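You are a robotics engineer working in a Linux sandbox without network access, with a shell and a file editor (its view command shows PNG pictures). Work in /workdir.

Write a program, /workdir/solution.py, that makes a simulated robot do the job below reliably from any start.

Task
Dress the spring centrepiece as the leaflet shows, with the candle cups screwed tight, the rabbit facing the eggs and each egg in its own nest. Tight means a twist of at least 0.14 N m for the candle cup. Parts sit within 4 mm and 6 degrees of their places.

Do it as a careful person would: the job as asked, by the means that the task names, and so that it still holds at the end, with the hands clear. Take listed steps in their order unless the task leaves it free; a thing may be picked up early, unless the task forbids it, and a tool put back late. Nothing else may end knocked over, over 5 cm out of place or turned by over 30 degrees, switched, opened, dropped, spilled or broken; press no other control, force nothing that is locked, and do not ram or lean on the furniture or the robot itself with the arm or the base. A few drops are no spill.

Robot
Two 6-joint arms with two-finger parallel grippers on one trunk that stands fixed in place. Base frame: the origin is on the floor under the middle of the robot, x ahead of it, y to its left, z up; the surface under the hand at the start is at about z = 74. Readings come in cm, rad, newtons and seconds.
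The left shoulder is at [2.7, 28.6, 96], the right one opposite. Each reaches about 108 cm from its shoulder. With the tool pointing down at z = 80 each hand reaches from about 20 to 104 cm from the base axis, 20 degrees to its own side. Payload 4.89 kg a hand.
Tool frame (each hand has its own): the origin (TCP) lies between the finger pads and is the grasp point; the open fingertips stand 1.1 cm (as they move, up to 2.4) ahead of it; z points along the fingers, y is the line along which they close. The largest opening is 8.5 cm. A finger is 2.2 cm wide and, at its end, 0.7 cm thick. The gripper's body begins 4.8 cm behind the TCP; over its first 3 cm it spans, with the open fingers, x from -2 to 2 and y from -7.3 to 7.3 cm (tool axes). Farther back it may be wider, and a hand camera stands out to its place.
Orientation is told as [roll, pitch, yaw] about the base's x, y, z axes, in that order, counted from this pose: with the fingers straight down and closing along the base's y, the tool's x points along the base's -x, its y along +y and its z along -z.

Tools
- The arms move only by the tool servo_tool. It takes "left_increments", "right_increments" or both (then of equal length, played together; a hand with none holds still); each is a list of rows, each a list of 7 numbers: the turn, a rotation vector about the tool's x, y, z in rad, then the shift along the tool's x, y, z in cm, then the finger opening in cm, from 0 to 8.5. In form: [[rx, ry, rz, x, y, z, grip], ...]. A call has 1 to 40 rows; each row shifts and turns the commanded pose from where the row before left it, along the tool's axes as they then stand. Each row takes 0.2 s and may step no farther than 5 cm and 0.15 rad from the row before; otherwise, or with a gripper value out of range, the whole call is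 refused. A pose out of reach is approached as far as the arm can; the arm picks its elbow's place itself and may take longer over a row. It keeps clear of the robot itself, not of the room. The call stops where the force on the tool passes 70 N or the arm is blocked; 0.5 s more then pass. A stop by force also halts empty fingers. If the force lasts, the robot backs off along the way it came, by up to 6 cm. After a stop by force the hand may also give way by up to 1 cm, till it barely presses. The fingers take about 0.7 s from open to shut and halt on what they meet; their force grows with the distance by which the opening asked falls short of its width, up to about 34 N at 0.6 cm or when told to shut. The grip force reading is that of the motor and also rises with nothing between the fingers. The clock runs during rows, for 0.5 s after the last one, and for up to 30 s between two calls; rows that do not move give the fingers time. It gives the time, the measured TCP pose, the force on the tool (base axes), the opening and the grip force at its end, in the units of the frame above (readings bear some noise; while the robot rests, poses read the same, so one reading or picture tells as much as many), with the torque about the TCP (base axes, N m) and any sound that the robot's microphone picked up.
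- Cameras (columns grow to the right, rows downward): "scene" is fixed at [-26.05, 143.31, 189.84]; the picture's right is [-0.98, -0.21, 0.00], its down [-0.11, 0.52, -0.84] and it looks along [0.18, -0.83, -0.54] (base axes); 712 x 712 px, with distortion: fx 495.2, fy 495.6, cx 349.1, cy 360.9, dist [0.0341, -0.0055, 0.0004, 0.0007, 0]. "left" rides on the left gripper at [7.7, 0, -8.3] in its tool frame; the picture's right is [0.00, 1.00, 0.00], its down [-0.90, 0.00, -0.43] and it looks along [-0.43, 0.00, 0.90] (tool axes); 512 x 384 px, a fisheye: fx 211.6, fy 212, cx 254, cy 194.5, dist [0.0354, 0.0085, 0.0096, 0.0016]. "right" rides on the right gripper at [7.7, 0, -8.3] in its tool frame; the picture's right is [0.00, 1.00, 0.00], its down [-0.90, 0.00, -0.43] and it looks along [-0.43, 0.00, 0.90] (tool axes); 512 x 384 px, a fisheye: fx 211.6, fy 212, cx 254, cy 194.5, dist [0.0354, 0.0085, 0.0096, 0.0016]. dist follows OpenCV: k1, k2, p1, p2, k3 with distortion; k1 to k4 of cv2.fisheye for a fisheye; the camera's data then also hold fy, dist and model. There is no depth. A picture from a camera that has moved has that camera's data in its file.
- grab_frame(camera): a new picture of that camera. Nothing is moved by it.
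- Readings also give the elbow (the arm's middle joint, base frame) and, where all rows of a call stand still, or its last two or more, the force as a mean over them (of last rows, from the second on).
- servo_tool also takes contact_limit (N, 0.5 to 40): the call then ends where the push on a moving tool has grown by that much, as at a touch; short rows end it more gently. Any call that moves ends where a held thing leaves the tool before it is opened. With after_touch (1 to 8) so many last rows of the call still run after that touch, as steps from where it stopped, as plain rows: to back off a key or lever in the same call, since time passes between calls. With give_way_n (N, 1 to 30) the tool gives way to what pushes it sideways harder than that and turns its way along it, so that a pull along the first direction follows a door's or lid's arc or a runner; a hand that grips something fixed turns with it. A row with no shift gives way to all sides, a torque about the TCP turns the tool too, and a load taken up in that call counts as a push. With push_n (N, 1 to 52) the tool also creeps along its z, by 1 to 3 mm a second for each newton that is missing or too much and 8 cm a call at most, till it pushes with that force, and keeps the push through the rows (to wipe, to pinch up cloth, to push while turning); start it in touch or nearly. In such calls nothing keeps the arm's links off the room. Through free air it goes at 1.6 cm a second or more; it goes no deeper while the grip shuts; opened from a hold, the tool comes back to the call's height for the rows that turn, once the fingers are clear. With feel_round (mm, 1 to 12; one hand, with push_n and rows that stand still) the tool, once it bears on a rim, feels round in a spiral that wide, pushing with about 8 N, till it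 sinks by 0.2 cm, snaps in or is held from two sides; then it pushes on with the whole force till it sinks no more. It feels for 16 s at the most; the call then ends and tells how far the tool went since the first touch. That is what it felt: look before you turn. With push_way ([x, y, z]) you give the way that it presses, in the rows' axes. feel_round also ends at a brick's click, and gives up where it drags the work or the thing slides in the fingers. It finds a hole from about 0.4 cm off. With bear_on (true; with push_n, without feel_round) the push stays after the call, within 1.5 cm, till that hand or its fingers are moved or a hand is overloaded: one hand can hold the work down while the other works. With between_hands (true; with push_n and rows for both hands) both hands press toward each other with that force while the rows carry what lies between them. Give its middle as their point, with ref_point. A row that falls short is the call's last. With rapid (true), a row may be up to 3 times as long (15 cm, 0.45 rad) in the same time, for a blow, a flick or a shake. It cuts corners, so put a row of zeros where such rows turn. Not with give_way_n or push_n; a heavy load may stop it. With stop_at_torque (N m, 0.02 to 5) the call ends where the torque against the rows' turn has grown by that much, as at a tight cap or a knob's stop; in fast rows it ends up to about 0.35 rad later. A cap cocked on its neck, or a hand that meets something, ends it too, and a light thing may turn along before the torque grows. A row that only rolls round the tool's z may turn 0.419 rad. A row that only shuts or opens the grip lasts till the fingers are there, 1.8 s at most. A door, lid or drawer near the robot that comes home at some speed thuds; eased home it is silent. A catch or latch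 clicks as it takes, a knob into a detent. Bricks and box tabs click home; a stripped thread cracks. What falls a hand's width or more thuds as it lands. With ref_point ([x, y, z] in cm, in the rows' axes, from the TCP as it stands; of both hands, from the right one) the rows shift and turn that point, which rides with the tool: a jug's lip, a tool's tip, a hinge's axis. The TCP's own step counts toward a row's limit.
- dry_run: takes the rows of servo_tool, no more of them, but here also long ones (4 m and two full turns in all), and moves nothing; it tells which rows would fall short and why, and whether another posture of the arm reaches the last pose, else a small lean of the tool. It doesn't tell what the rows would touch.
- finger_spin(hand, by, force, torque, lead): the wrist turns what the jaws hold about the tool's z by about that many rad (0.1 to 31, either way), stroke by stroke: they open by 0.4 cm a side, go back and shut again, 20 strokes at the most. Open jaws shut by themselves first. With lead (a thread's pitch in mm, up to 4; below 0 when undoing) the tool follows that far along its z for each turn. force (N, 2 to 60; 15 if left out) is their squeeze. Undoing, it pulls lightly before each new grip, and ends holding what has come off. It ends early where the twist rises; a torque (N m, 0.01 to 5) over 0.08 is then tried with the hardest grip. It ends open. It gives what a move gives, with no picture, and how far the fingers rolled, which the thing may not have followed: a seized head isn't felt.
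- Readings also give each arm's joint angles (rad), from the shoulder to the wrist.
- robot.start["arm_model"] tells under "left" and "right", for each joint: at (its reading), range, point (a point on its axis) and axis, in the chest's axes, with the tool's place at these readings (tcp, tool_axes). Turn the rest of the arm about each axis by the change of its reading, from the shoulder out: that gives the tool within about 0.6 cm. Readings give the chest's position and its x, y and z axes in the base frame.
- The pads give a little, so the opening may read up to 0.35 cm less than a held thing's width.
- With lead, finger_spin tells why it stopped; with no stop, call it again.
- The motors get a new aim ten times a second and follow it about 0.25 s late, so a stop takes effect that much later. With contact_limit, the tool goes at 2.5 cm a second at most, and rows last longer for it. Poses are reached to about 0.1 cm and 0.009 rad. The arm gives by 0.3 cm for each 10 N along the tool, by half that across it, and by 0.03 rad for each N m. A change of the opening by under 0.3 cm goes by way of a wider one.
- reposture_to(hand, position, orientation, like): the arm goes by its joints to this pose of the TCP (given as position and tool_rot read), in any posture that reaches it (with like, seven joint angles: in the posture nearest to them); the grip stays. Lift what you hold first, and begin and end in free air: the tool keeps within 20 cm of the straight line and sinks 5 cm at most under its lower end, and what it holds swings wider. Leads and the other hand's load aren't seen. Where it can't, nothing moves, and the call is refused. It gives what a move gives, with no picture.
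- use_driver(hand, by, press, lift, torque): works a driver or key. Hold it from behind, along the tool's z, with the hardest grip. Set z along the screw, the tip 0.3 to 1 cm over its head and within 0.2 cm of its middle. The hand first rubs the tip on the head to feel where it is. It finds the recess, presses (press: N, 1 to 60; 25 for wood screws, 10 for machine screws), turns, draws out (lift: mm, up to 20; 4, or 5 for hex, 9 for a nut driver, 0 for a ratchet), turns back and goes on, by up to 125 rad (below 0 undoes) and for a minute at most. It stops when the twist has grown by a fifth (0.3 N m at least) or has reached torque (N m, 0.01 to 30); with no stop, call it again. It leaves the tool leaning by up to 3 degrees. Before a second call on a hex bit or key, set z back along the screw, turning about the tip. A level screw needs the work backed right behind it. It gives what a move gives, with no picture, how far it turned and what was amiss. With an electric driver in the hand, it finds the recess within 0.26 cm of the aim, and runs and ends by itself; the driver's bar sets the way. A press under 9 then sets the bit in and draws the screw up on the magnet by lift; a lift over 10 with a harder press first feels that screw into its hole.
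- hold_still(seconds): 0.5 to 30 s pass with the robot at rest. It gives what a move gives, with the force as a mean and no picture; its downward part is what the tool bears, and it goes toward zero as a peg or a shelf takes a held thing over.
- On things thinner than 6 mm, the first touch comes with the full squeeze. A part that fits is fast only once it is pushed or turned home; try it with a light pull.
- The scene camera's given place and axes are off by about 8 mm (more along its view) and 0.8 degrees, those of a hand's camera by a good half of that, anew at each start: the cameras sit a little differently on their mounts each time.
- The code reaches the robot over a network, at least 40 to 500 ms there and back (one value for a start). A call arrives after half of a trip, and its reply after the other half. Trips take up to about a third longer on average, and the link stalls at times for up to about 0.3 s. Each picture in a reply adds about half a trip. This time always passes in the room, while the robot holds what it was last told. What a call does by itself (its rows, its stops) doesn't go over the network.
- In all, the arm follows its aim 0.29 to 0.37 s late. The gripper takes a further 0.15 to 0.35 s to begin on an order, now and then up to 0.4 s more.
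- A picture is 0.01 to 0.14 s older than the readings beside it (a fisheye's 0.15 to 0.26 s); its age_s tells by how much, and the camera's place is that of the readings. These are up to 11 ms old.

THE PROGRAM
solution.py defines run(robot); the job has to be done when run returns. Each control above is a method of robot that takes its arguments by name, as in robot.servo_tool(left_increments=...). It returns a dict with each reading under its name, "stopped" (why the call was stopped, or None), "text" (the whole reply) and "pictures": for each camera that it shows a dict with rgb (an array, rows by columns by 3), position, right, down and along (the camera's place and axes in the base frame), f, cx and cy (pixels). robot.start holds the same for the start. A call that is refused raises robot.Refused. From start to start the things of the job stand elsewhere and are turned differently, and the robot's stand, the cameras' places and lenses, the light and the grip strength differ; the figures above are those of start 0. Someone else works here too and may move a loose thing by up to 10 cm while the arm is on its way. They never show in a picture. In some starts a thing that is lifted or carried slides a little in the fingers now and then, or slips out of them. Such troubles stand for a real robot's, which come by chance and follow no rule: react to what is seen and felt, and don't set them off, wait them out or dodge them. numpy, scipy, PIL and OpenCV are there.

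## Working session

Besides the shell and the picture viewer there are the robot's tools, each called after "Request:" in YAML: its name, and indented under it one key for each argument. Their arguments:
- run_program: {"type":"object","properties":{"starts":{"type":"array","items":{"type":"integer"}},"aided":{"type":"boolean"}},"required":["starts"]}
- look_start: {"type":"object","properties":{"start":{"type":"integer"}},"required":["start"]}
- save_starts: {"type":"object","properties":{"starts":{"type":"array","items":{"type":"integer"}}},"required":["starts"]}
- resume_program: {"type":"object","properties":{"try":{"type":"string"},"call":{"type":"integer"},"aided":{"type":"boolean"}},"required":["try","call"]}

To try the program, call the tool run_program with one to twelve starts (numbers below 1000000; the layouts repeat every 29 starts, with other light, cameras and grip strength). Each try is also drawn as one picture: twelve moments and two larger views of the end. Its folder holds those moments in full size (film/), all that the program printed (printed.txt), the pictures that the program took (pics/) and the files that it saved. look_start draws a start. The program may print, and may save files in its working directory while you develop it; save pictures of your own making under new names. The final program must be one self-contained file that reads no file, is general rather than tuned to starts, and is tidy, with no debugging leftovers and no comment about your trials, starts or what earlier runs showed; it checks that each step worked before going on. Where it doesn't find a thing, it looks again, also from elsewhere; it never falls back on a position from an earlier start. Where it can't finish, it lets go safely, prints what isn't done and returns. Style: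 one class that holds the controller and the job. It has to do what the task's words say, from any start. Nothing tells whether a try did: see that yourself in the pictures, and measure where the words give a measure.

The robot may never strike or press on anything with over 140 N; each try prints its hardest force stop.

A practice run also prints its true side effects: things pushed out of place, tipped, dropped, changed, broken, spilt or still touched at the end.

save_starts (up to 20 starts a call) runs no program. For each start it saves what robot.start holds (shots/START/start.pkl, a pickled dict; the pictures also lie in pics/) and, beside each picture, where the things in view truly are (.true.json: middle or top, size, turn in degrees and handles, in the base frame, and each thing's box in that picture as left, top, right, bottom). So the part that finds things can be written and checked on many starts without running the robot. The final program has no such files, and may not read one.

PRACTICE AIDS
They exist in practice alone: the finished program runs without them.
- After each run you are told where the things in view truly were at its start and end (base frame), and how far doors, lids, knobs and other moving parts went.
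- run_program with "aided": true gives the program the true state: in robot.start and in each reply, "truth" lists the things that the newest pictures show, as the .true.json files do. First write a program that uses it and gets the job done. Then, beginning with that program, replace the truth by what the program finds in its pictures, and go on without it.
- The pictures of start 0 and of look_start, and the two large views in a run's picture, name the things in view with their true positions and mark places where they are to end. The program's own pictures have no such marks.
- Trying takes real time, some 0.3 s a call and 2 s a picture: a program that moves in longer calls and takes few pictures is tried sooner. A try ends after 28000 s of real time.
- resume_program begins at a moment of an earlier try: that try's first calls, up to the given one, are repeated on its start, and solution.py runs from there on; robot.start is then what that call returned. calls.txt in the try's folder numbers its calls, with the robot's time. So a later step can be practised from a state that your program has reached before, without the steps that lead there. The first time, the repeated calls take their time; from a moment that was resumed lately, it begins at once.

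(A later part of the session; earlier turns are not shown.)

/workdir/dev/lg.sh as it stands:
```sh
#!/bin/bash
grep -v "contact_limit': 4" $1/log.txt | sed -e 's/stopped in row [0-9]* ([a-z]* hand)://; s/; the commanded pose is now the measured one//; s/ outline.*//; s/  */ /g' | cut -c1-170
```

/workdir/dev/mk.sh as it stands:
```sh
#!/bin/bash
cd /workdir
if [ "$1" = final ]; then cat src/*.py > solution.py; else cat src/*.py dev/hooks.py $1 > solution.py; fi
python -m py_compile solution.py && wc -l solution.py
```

Request:
run_program:
  starts: [173,176,0,13]

```text
start 173: the program ran to its end; ended at 459 s after 155 calls; force stops 0; side effects: none; picture: runs/031_start173/film.png
truly, at the start (base frame, cm): moss bed middle [72.2, -10.6, 76.0], turned -93.0 degrees; picket fence middle [66.7, 17.2, 78.7], turned -92.0 degrees; picket fence middle [72.2, 17.0, 78.7], turned -92.0 degrees; picket fence middle [77.7, 16.9, 78.7], turned -92.0 degrees; wooden carrot middle [60.4, -39.6, 78.5], turned -70.0 degrees; boxwood ball middle [74.9, -44.9, 76.3], turned -41.0 degrees; wooden carrot middle [65.3, -37.9, 78.5], turned -70.0 degrees; boxwood ball middle [90.3, -34.9, 75.8], turned -179.0 degrees; wooden carrot middle [70.2, -36.1, 78.5], turned -70.0 degrees; boxwood ball middle [79.4, -39.4, 76.9], turned -2.0 degrees; wooden carrot middle [75.1, -34.4, 78.5], turned -70.0 degrees; boxwood ball middle [48.6, -34.0, 75.8], turned 91.0 degrees; wooden egg middle [49.9, -39.5, 76.4], turned 3.0 degrees; wooden egg middle [49.9, -50.6, 76.4], turned -132.0 degrees; wooden egg middle [55.2, -24.7, 76.4], turned 79.0 degrees; wooden egg middle [55.4, -18.5, 76.4], turned -47.0 degrees
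truly, at the end (base frame, cm): moss bed middle [72.1, -10.6, 76.0], turned -93.0 degrees; picket fence middle [79.5, -22.0, 78.9], turned -93.0 degrees; picket fence middle [72.2, 17.0, 78.7], turned -92.0 degrees; picket fence middle [77.7, 16.9, 78.7], turned -92.0 degrees; wooden carrot middle [60.4, -39.6, 78.5], turned -70.0 degrees; boxwood ball middle [74.9, -44.9, 76.3], turned -41.0 degrees; wooden carrot middle [65.3, -37.9, 78.5], turned -70.0 degrees; boxwood ball middle [90.3, -34.9, 75.8], turned -179.0 degrees; wooden carrot middle [70.2, -36.1, 78.5], turned -70.0 degrees; boxwood ball middle [79.4, -39.4, 76.9], turned -2.0 degrees; wooden carrot middle [75.1, -34.4, 78.5], turned -70.0 degrees; boxwood ball middle [48.6, -34.0, 75.8], turned 91.0 degrees; wooden egg middle [49.9, -39.5, 76.4], turned 3.0 degrees; wooden egg middle [49.9, -50.6, 76.4], turned -132.0 degrees; wooden egg middle [55.2, -24.7, 76.4], turned 79.0 degrees; wooden egg middle [55.4, -18.5, 76.4], turned -47.0 degrees
Trouble: the candle cup doesn't sit right.
limit [True, True, True]
[155 458] cpu 25

start 176: the program ran to its end; ended at 554 s after 206 calls; force stops 0; side effects: none; picture: runs/031_start176/film.png
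truly, at the start (base frame, cm): moss bed middle [60.8, -7.0, 76.0], turned -90.0 degrees; picket fence middle [55.6, 20.7, 78.7], turned -94.0 degrees; picket fence middle [61.1, 20.3, 78.7], turned -94.0 degrees; picket fence middle [66.6, 19.8, 78.7], turned -94.0 degrees; wooden carrot middle [56.2, -32.5, 78.5], turned -90.0 degrees; boxwood ball middle [56.2, -38.5, 78.6], turned -90.0 degrees; wooden carrot middle [61.4, -32.5, 78.5], turned -90.0 degrees; boxwood ball middle [74.1, -47.6, 75.8], turned 133.0 degrees; wooden carrot middle [66.6, -32.5, 78.5], turned -90.0 degrees; boxwood ball middle [45.8, -43.9, 75.8], turned -126.0 degrees; wooden carrot middle [71.8, -32.5, 78.5], turned -90.0 degrees; boxwood ball middle [75.0, -22.4, 75.8], turned 161.0 degrees; wooden egg middle [43.6, -10.4, 76.4], turned -10.0 degrees; wooden egg middle [54.3, -46.2, 76.4], turned 141.0 degrees; wooden egg middle [45.7, -30.0, 76.4], turned -172.0 degrees; wooden egg middle [45.1, 0.5, 76.4], turned 86.0 degrees
truly, at the end (base frame, cm): moss bed middle [60.7, -7.0, 76.0], turned -90.0 degrees; picket fence middle [55.6, 20.6, 78.7], turned -94.0 degrees; picket fence middle [68.6, -18.0, 78.9], turned -90.0 degrees; picket fence middle [66.5, 19.8, 78.7], turned -94.0 degrees; wooden carrot middle [56.2, -32.5, 78.5], turned -90.0 degrees; boxwood ball middle [56.2, -38.5, 78.6], turned -90.0 degrees; wooden carrot middle [61.4, -32.5, 78.5], turned -90.0 degrees; boxwood ball middle [74.1, -47.6, 75.8], turned 133.0 degrees; wooden carrot middle [66.6, -32.5, 78.5], turned -90.0 degrees; boxwood ball middle [45.8, -43.9, 75.8], turned -126.0 degrees; wooden carrot middle [71.8, -32.5, 78.5], turned -90.0 degrees; boxwood ball middle [75.0, -22.4, 75.8], turned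 161.0 degrees; wooden egg middle [43.6, -10.4, 76.4], turned -10.0 degrees; wooden egg middle [54.3, -46.2, 76.4], turned 141.0 degrees; wooden egg middle [45.7, -30.0, 76.4], turned -172.0 degrees; wooden egg middle [45.1, 0.5, 76.4], turned 86.0 degrees
Trouble: the candle cup doesn't sit right.
Trouble: the candle cup doesn't sit right.
limit [True, True, True]
[206 554] cpu 37

start 0: the program ran to its end; ended at 483 s after 161 calls; force stops 0; side effects: none; picture: runs/031_start0/film.png
truly, at the start (base frame, cm): moss bed middle [77.4, -11.2, 76.0], turned -85.0 degrees; picket fence middle [69.8, 20.4, 78.7], turned -95.0 degrees; picket fence middle [75.2, 19.9, 78.7], turned -95.0 degrees; picket fence middle [80.7, 19.4, 78.7], turned -95.0 degrees; wooden carrot middle [69.5, -36.0, 78.5], turned -90.0 degrees; boxwood ball middle [99.7, -47.8, 75.8], turned 0.0 degrees; wooden carrot middle [74.7, -36.0, 78.5], turned -90.0 degrees; boxwood ball middle [80.0, -45.8, 76.4], turned -48.0 degrees; wooden carrot middle [79.9, -36.0, 78.5], turned -90.0 degrees; boxwood ball middle [59.1, -33.7, 75.8], turned 48.0 degrees; wooden carrot middle [85.1, -36.0, 78.5], turned -90.0 degrees; boxwood ball middle [68.1, -50.3, 75.8], turned 26.0 degrees; wooden egg middle [59.2, -51.0, 76.4], turned -104.0 degrees; wooden egg middle [68.1, -58.3, 76.4], turned -99.0 degrees; wooden egg middle [76.8, -54.1, 76.4], turned -154.0 degrees; wooden egg middle [56.6, -21.2, 76.4], turned 164.0 degrees
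truly, at the end (base frame, cm): moss bed middle [77.4, -11.2, 76.0], turned -85.0 degrees; picket fence middle [86.1, -21.5, 78.9], turned -86.0 degrees; picket fence middle [75.3, 19.9, 78.7], turned -95.0 degrees; picket fence middle [80.8, 19.4, 78.7], turned -95.0 degrees; wooden carrot middle [69.5, -36.0, 78.5], turned -90.0 degrees; boxwood ball middle [99.7, -47.8, 75.8], turned 0.0 degrees; wooden carrot middle [74.7, -36.0, 78.5], turned -90.0 degrees; boxwood ball middle [80.0, -45.8, 76.4], turned -48.0 degrees; wooden carrot middle [79.9, -36.0, 78.5], turned -90.0 degrees; boxwood ball middle [59.1, -33.7, 75.8], turned 48.0 degrees; wooden carrot middle [85.1, -36.0, 78.5], turned -90.0 degrees; boxwood ball middle [68.1, -50.3, 75.8], turned 26.0 degrees; wooden egg middle [59.2, -51.0, 76.4], turned -104.0 degrees; wooden egg middle [68.1, -58.3, 76.4], turned -99.0 degrees; wooden egg middle [76.8, -54.1, 76.4], turned -154.0 degrees; wooden egg middle [56.6, -21.2, 76.4], turned 164.0 degrees
Trouble: the candle cup doesn't sit right.
limit [True, True, True]
[161 482] cpu 22

start 13: the program ran to its end; ended at 441 s after 156 calls; force stops 0; side effects: none; picture: runs/031_start13/film.png
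truly, at the start (base frame, cm): moss bed middle [72.3, -8.0, 76.0], turned -94.0 degrees; picket fence middle [72.2, 22.5, 78.7], turned -103.0 degrees; picket fence middle [77.6, 21.3, 78.7], turned -103.0 degrees; picket fence middle [82.9, 20.1, 78.7], turned -103.0 degrees; wooden carrot middle [64.5, -31.0, 78.5], turned -90.0 degrees; boxwood ball middle [54.4, -19.4, 75.8], turned 58.0 degrees; wooden carrot middle [69.7, -31.0, 78.5], turned -90.0 degrees; boxwood ball middle [69.8, -43.9, 75.8], turned 7.0 degrees; wooden carrot middle [74.9, -31.0, 78.5], turned -90.0 degrees; boxwood ball middle [73.0, -41.0, 77.2], turned 30.0 degrees; wooden carrot middle [80.1, -31.0, 78.5], turned -90.0 degrees; boxwood ball middle [84.7, -46.2, 75.8], turned -90.0 degrees; wooden egg middle [53.1, -29.9, 76.4], turned 149.0 degrees; wooden egg middle [87.7, -36.8, 76.4], turned -177.0 degrees; wooden egg middle [57.3, -36.1, 76.4], turned -81.0 degrees; wooden egg middle [63.2, -48.5, 76.4], turned 10.0 degrees
truly, at the end (base frame, cm): moss bed middle [72.1, -8.1, 76.0], turned -95.0 degrees; picket fence middle [79.1, -19.7, 78.9], turned -94.0 degrees; picket fence middle [77.6, 21.3, 78.7], turned -103.0 degrees; picket fence middle [83.0, 20.1, 78.7], turned -103.0 degrees; wooden carrot middle [64.5, -31.0, 78.5], turned -90.0 degrees; boxwood ball middle [54.4, -19.4, 75.8], turned 58.0 degrees; wooden carrot middle [69.7, -31.0, 78.5], turned -90.0 degrees; boxwood ball middle [69.8, -43.9, 75.8], turned 7.0 degrees; wooden carrot middle [74.9, -31.0, 78.5], turned -90.0 degrees; boxwood ball middle [73.0, -41.0, 77.2], turned 30.0 degrees; wooden carrot middle [80.1, -31.0, 78.5], turned -90.0 degrees; boxwood ball middle [84.7, -46.2, 75.8], turned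 -90.0 degrees; wooden egg middle [53.1, -29.9, 76.4], turned 149.0 degrees; wooden egg middle [87.7, -36.8, 76.4], turned -177.0 degrees; wooden egg middle [57.3, -36.1, 76.4], turned -81.0 degrees; wooden egg middle [63.2, -48.5, 76.4], turned 10.0 degrees
Trouble: the candle cup doesn't sit right.
limit [True, True, True]
[156 441] cpu 22
```

```bash
cd /workdir && for s in 173 176 0 13; do echo == $s; grep -v "held\|near" runs/031_start$s/log.txt | sed 's/stopped in row . (.* hand)://; s/; the commanded pose is now the measured one//' | cut -c1-200; done
```

```text
== 173
[50 74] bed [ 72.19 -10.64  73.96] -2.70 missing [] cpu 14
[50 74] PLAN candle cup [54.91 -9.56 73.96] lean 0 right  [ 2.4  -7.8   3.33] cost 0.9 tilt 0 0 room 2.0 2.0 cpu 14
[56 98]   width 4.98 4.98
[62 111]   lower True [-0.07 -0.02 -0.08] [0.5, -0.2, -4.9]
[62 111] DROP pretend lower failed
[63 113]   CAUGHT? False [[-0.3, 0.2, -1.2]]
[69 122]    servo_tool right {'push_n': 8} None [-3.6, 0.4, -1.9] 4.98  [ 74.08 -18.51  80.23] 
[69 122]   lower True [-0.08 -0.04  0.04] [-3.6, 0.4, -1.9]
[74 126]   inspect candle cup True 0.76/1.9 [ 0.02 -0.01 -0.14] [1.3 3.6 0. ]
[77 202]    finger_spin right {'hand': 'right', 'by': 24, 'force': 15, 'torque': 0.2, 'lead': np.float64(1.2)} None [-0.3, 0.2, 1.0] 7.37 18.326 [ 74.06 -18.55  79.96] 
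[78 225]    finger_spin right {'hand': 'right', 'by': 24, 'force': 15, 'torque': 0.2, 'lead': np.float64(1.2)} the twist at the wrist rose to the torque asked for [1.3, -0.7, 0.3] 7.37 0.14 [ 74.05 -1
[80 228] PLAN candle cup [58.49 15.16 73.96] lean 0 left  [2.4  7.8  3.33] cost 1.0 tilt 0 0 room 1.7 2.0 cpu 17
[86 241]   width 4.97 4.97
[93 258]   lower True [-0.08 -0.06  0.07] [-0.4, 1.0, 0.5]
[98 262]   inspect candle cup True 0.83/1.9 [-0.03 -0.   -0.05] [-3.4 -1.1 -0. ]
[98 262] DROP pretend inspect failed
[98 262] TROUBLE fill RuntimeError("the candle cup doesn't sit right")
[98 262] PLAN candle cup [74.87 -2.94 77.29] lean 0 right  [2.4  7.8  3.33] cost 1.1 tilt 0 0 room 2.0 2.0 cpu 19
[105 280]   CAUGHT? False [[0.3, 3.9, -3.4]]
[106 282]   width 4.99 4.99
[112 294]   lower FAILED [ 0.15 -0.07  0.46] [-0.4, -0.1, 1.1]
[113 296]   CAUGHT? False [[0.2, 0.1, -1.5]]
[119 305]    servo_tool right {'push_n': 8} None [1.4, 3.5, -0.1] 4.99  [74.87 -2.82 79.81] 
[119 305]   lower True [ 0.07  0.16 -0.05] [1.4, 3.5, -0.1]
[124 309]   inspect candle cup True 0.74/1.9 [-0.04 -0.02 -0.05] [ 1.7 -0.2 -0. ]
[127 388]    finger_spin right {'hand': 'right', 'by': 24, 'force': 15, 'torque': 0.2, 'lead': np.float64(1.2)} None [-0.1, 0.4, -0.3] 7.35 18.5 [74.88 -2.96 79.99] 
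[128 411]    finger_spin right {'hand': 'right', 'by': 24, 'force': 15, 'torque': 0.2, 'lead': np.float64(1.2)} the twist at the wrist rose to the torque asked for [-0.7, -0.6, 0.3] 7.35 0.14 [74.88 -
[130 414] PLAN fence [66.56 17.25 74.97] lean 1 right  [  7.88 -11.     1.2 ] cost 1.4 tilt 1 0 room 1.9 1.5 cpu 24
[137 428]   width 0.84 0.84
[143 443]   lower FAILED [ 0.05 -0.05  1.32] [-1.0, -0.4, -0.1]
[149 452]    servo_tool right {'push_n': 8} None [-1.0, -0.5, -1.0] 0.84  [ 79.47 -21.98  82.14] 
[150 453]    servo_tool right {'push_n': 8, 'give_way_n': 2} None [-2.4, -3.7, 6.2] 0.84  [ 79.48 -22.    81.23] 
[150 453]   lower True [ 0.07 -0.   -0.06] [-2.4, -3.7, 6.2]
[155 458]   inspect fence True 0.86/1.7 [-0.    0.06 -0.01] [ 1.2  1.3 -0.3]
== 176
[50 77] bed [60.8  -7.   73.99] -0.03 missing [] cpu 12
[50 77] PLAN candle cup [46.9  25.63 73.99] lean 0 left  [ 2.4  -7.8   3.33] cost 0.8 tilt 0 0 room 2.0 2.0 cpu 12
[56 100]   width 4.98 4.98
[63 117]   lower FAILED [0.   0.05 0.64] [-2.1, 0.3, -0.3]
[64 119]   CAUGHT? False [[0.5, -0.4, -0.9]]
[70 128]    servo_tool left {'push_n': 8} None [-2.6, 1.1, 6.5] 4.98  [ 63.16 -14.86  80.04] 
[70 128]   lower True [-0.04 -0.   -0.02] [-2.6, 1.1, 6.5]
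[70 128] DROP pretend lower failed
[71 129]   CAUGHT? False [[-1.8, 2.0, -0.7]]
[77 139]    servo_tool left {'push_n': 8} None [-4.2, 2.5, 7.2] 4.98  [ 63.19 -14.89  80.7 ] 
[78 141]   lower True [-0.   -0.    0.02] [-1.2, -0.2, -0.2]
[83 146]   inspect candle cup True 0.86/1.9 [ 0.03 -0.02 -0.18] [-1.4  5.8  0. ]
[86 220]    finger_spin left {'hand': 'left', 'by': 24, 'force': 15, 'torque': 0.2, 'lead': np.float64(1.2)} None [0.5, -0.3, -0.6] 7.38 18.5 [ 63.08 -14.82  80.07] 
[87 243]    finger_spin left {'hand': 'left', 'by': 24, 'force': 15, 'torque': 0.2, 'lead': np.float64(1.2)} the twist at the wrist rose to the torque asked for [-0.2, -0.9, 0.1] 7.38 0.175 [ 63.1  -1
[89 246] PLAN candle cup [60.83 41.51 73.99] lean 0 left  [2.4  7.8  3.33] cost 0.8 tilt 0 0 room 2.0 2.0 cpu 16
[95 261]   width 5.04 5.04
[101 276]   lower True [-0.01 -0.04 -0.11] [0.4, -0.1, -0.4]
[106 280]   inspect candle cup True 0.81/1.9 [-0.01  0.   -0.14] [-0.9  2.8  0. ]
[106 280] DROP pretend inspect failed
[106 280] TROUBLE fill RuntimeError("the candle cup doesn't sit right")
[106 280] PLAN candle cup [63.17  0.78 77.32] lean 0 left  [2.4  7.8  3.33] cost 1.0 tilt 0 0 room 2.0 2.0 cpu 18
[112 293]   CAUGHT? False [[0.3, 1.2, -1.2]]
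[113 294]   width 5.01 5.01
[119 304]   lower True [-0.07 -0.07  0.2 ] [-0.5, -0.7, 0.7]
[124 308]   inspect candle cup FAILED 0.88/1.7 [-1.86  2.11 -0.19] [-42.2 -30.4   0. ]
[135 329]   inspect candle cup FAILED 0.81/2.2 [-1.79  2.14 -0.42] [-42.4 -34.8  -0. ]
[135 329] TROUBLE fill RuntimeError("the candle cup doesn't sit right")
[135 329] PLAN candle cup [62.5   1.52 77.83] lean 55 left  [2.4  7.8  3.33] cost 1.9 tilt 25 30 room 2.0 2.0 cpu 24
[141 346]   CAUGHT? False [[-0.1, -1.2, -0.5]]
[142 348]   width 5.08 4.93
[148 363]   lower FAILED [ 0.01 -0.1   1.76] [-1.2, -0.7, 0.4]
[149 364]   CAUGHT? False [[-1.0, -0.3, -0.2]]
[154 372]   lower FAILED [-0.13 -0.05  2.04] [-1.4, -0.7, -0.3]
[170 400]   lower True [-0.12 -0.04  0.09] [0.4, 0.9, 0.1]
[175 404]   inspect candle cup True 0.87/1.9 [-0.02  0.03 -0.05] [-1.  -0.8 -0. ]
[179 480]    finger_spin left {'hand': 'left', 'by': 24, 'force': 15, 'torque': 0.2, 'lead': np.float64(1.2)} None [-0.5, 0.1, -0.8] 7.34 18.326 [63.12  0.77 80.02] 
[180 503]    finger_spin left {'hand': 'left', 'by': 24, 'force': 15, 'torque': 0.2, 'lead': np.float64(1.2)} the twist at the wrist rose to the torque asked for [-0.1, -0.2, -0.8] 7.34 0.175 [63.12  
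[182 507] PLAN fence [61.08 20.23 74.99] lean 0 right  [  7.88 -11.     1.2 ] cost 1.2 tilt 0 0 room 1.9 1.5 cpu 36
[189 524]   width 0.82 0.82
[195 540]   lower FAILED [0.06 0.14 1.52] [0.5, -1.3, 0.4]
[201 549]    servo_tool right {'push_n': 8} None [-0.3, -0.5, 0.4] 0.82  [ 68.67 -17.98  81.33] 
[201 549]   lower True [0.03 0.   0.  ] [-0.3, -0.5, 0.4]
[206 554]   inspect fence True 0.87/1.5 [0.02 0.04 0.  ] [ 0.7 -0.6 -0.1]
== 0
[50 76] bed [ 77.41 -11.18  74.  ] 4.75 missing [] cpu 11
[50 76] PLAN candle cup [58.   -6.18 74.  ] lean 0 right  [ 2.4  -7.8   3.33] cost 1.0 tilt 0 0 room 2.0 2.0 cpu 11
[56 99]   width 4.95 4.95
[62 112]   lower FAILED [0.01 0.05 0.54] [0.0, 0.1, -0.5]
[63 114]   CAUGHT? False [[0.0, -0.2, -1.1]]
[69 123]    servo_tool right {'push_n': 8} None [-3.1, -0.9, 9.1] 4.95  [ 80.58 -18.71  80.18] 
[69 123]   lower True [-0.07  0.01 -0.01] [-3.1, -0.9, 9.1]
[69 123] DROP pretend lower failed
[70 125]   CAUGHT? False [[-1.1, -0.9, -2.2]]
[76 134]    servo_tool right {'push_n': 8} None [-1.5, 3.1, -0.9] 4.95  [ 80.58 -18.62  80.34] 
[76 134]   lower True [-0.09  0.03  0.11] [-1.5, 3.1, -0.9]
[81 138]   inspect candle cup True 0.75/1.9 [ 0.01 -0.03 -0.15] [1.6 3.4 0. ]
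[84 214]    finger_spin right {'hand': 'right', 'by': 24, 'force': 15, 'torque': 0.2, 'lead': np.float64(1.2)} None [0.7, 0.2, 0.4] 7.37 18.326 [ 80.43 -18.73  80.03] 
[85 238]    finger_spin right {'hand': 'right', 'by': 24, 'force': 15, 'torque': 0.2, 'lead': np.float64(1.2)} the twist at the wrist rose to the torque asked for [0.6, 0.4, -0.2] 7.37 0.332 [ 80.43 -
[87 241] PLAN candle cup [62.17 16.24 74.  ] lean 0 left  [2.4  7.8  3.33] cost 1.0 tilt 0 0 room 2.0 2.0 cpu 14
[93 255]   width 4.99 4.99
[100 272]   lower True [-0.15  0.03  0.34] [-0.1, 1.9, -1.6]
[105 276]   inspect candle cup True 0.80/1.9 [-0.02  0.05 -0.05] [-2.4  1.4  0. ]
[105 276] DROP pretend inspect failed
[105 276] TROUBLE fill RuntimeError("the candle cup doesn't sit right")
[105 276] PLAN candle cup [79.16 -3.2  77.33] lean 0 right  [2.4  7.8  3.33] cost 1.2 tilt 0 0 room 2.0 2.0 cpu 16
[112 295]   CAUGHT? False [[-0.3, 0.1, -0.6]]
[113 296]   width 5.12 5.12
[119 308]   lower FAILED [0.14 0.01 0.82] [-0.3, 0.2, 0.9]
[120 309]   CAUGHT? False [[0.3, 0.0, -0.9]]
[126 318]    servo_tool right {'push_n': 8} None [-2.4, -0.1, 6.8] 5.04  [79.21 -3.13 80.51] 
[127 324]   lower True [-0.08 -0.02 -0.05] [-0.4, 0.8, 0.6]
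[132 329]   inspect candle cup True 0.71/1.9 [-0.03 -0.02 -0.07] [4.7 2.2 0. ]
[135 405]    finger_spin right {'hand': 'right', 'by': 24, 'force': 15, 'torque': 0.2, 'lead': np.float64(1.2)} None [-0.5, -1.0, 0.3] 7.44 18.326 [79.13 -3.18 79.92] 
[136 429]    finger_spin right {'hand': 'right', 'by': 24, 'force': 15, 'torque': 0.2, 'lead': np.float64(1.2)} the twist at the wrist rose to the torque asked for [0.3, 0.4, 0.8] 7.44 0.14 [79.14 -3.
[138 432] PLAN fence [69.66 20.37 75.  ] lean 1 right  [  7.88 -11.     1.2 ] cost 1.7 tilt 15 15 room 1.8 1.6 cpu 21
[145 451]   width 0.8 0.8
[151 469]   lower FAILED [ 0.04 -0.03  1.34] [0.1, -0.9, -0.9]
[156 478]   lower True [-0.03  0.02  0.06] [-0.2, 0.4, 1.2]
[161 482]   inspect fence True 0.84/1.7 [-0.03 -0.04  0.07] [-0.1  1.4 -0.3]
== 13
[50 69] bed [72.28 -8.03 74.02] -4.38 missing [] cpu 10
[50 69] PLAN candle cup [54.21 -9.9  74.02] lean 0 right  [ 2.4  -7.8   3.33] cost 0.9 tilt 0 0 room 2.0 2.0 cpu 11
[56 90]   width 5.0 5.0
[62 102]   lower FAILED [ 0.01 -0.01  0.44] [-0.3, -0.5, -1.6]
[63 104]   CAUGHT? False [[0.3, -0.2, -1.4]]
[69 112]    servo_tool right {'push_n': 8} None [0.9, -0.6, 8.0] 5.0  [ 73.89 -16.03  80.2 ] 
[69 112]   lower True [ 0.05 -0.02 -0.16] [0.9, -0.6, 8.0]
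[69 112] DROP pretend lower failed
[70 113]   CAUGHT? False [[-0.6, -0.7, -0.5]]
[76 122]    servo_tool right {'push_n': 8} None [-2.5, -1.6, 7.9] 5.0  [ 73.76 -16.07  80.81] 
[77 125]   lower True [-0.06 -0.07  0.01] [0.4, 0.7, -0.3]
[82 129]   inspect candle cup True 0.79/1.9 [ 0.04 -0.02 -0.2 ] [ 0.7  3.3 -0. ]
[85 203]    finger_spin right {'hand': 'right', 'by': 24, 'force': 15, 'torque': 0.2, 'lead': np.float64(1.2)} None [0.0, -0.9, 0.6] 7.37 18.326 [ 73.81 -16.1   79.98] 
[86 226]    finger_spin right {'hand': 'right', 'by': 24, 'force': 15, 'torque': 0.2, 'lead': np.float64(1.2)} the twist at the wrist rose to the torque asked for [-0.1, -1.0, -0.3] 7.39 0.332 [ 73.81
[88 229] PLAN candle cup [54.13 16.72 74.02] lean 0 left  [2.4  7.8  3.33] cost 0.9 tilt 0 0 room 2.0 2.0 cpu 14
[94 241]   width 5.0 5.0
[101 257]   lower True [-0.05 -0.04  0.04] [-0.2, 0.3, 0.6]
[106 261]   inspect candle cup True 0.84/1.9 [-0.05  0.01 -0.05] [-2.3  1.4  0. ]
[106 261] DROP pretend inspect failed
[106 261] TROUBLE fill RuntimeError("the candle cup doesn't sit right")
[106 261] PLAN candle cup [75.17 -0.57 77.35] lean 0 right  [2.4  7.8  3.33] cost 1.1 tilt 0 0 room 2.0 2.0 cpu 16
[113 278]   CAUGHT? False [[-0.3, 0.4, -0.5]]
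[114 280]   width 5.0 5.0
[120 291]   lower FAILED [-0.01  0.01  0.39] [1.2, 0.2, -0.8]
[121 292]   CAUGHT? False [[-0.1, 0.5, -1.7]]
[127 300]    servo_tool right {'push_n': 8} None [-0.4, 0.1, -0.8] 5.0  [75.32 -0.38 80.12] 
[127 300]   lower True [-0.09  0.01  0.19] [-0.4, 0.1, -0.8]
[132 304]   inspect candle cup True 0.74/1.9 [-0.05 -0.02 -0.06] [ 4.5 -0.9  0. ]
[135 381]    finger_spin right {'hand': 'right', 'by': 24, 'force': 15, 'torque': 0.2, 'lead': np.float64(1.2)} None [0.7, -0.1, 0.5] 7.41 18.5 [75.17 -0.55 79.99] 
[136 403]    finger_spin right {'hand': 'right', 'by': 24, 'force': 15, 'torque': 0.2, 'lead': np.float64(1.2)} the twist at the wrist rose to the torque asked for [-0.1, 0.1, -0.1] 7.41 0.017 [75.2  
[138 406] PLAN fence [72.2  22.49 75.02] lean 0 right  [  7.88 -11.     1.2 ] cost 1.7 tilt 15 15 room 1.9 1.6 cpu 21
[145 420]   width 0.8 0.8
[151 437]   lower True [-0.01  0.   -0.01] [0.2, 0.0, 0.7]
[156 441]   inspect fence True 0.86/1.7 [ 0.03 -0.01  0.01] [-0.   0.4  0.1]
```

```bash
cd /workdir && dev/mk.sh
```

```text
1940 solution.py
```

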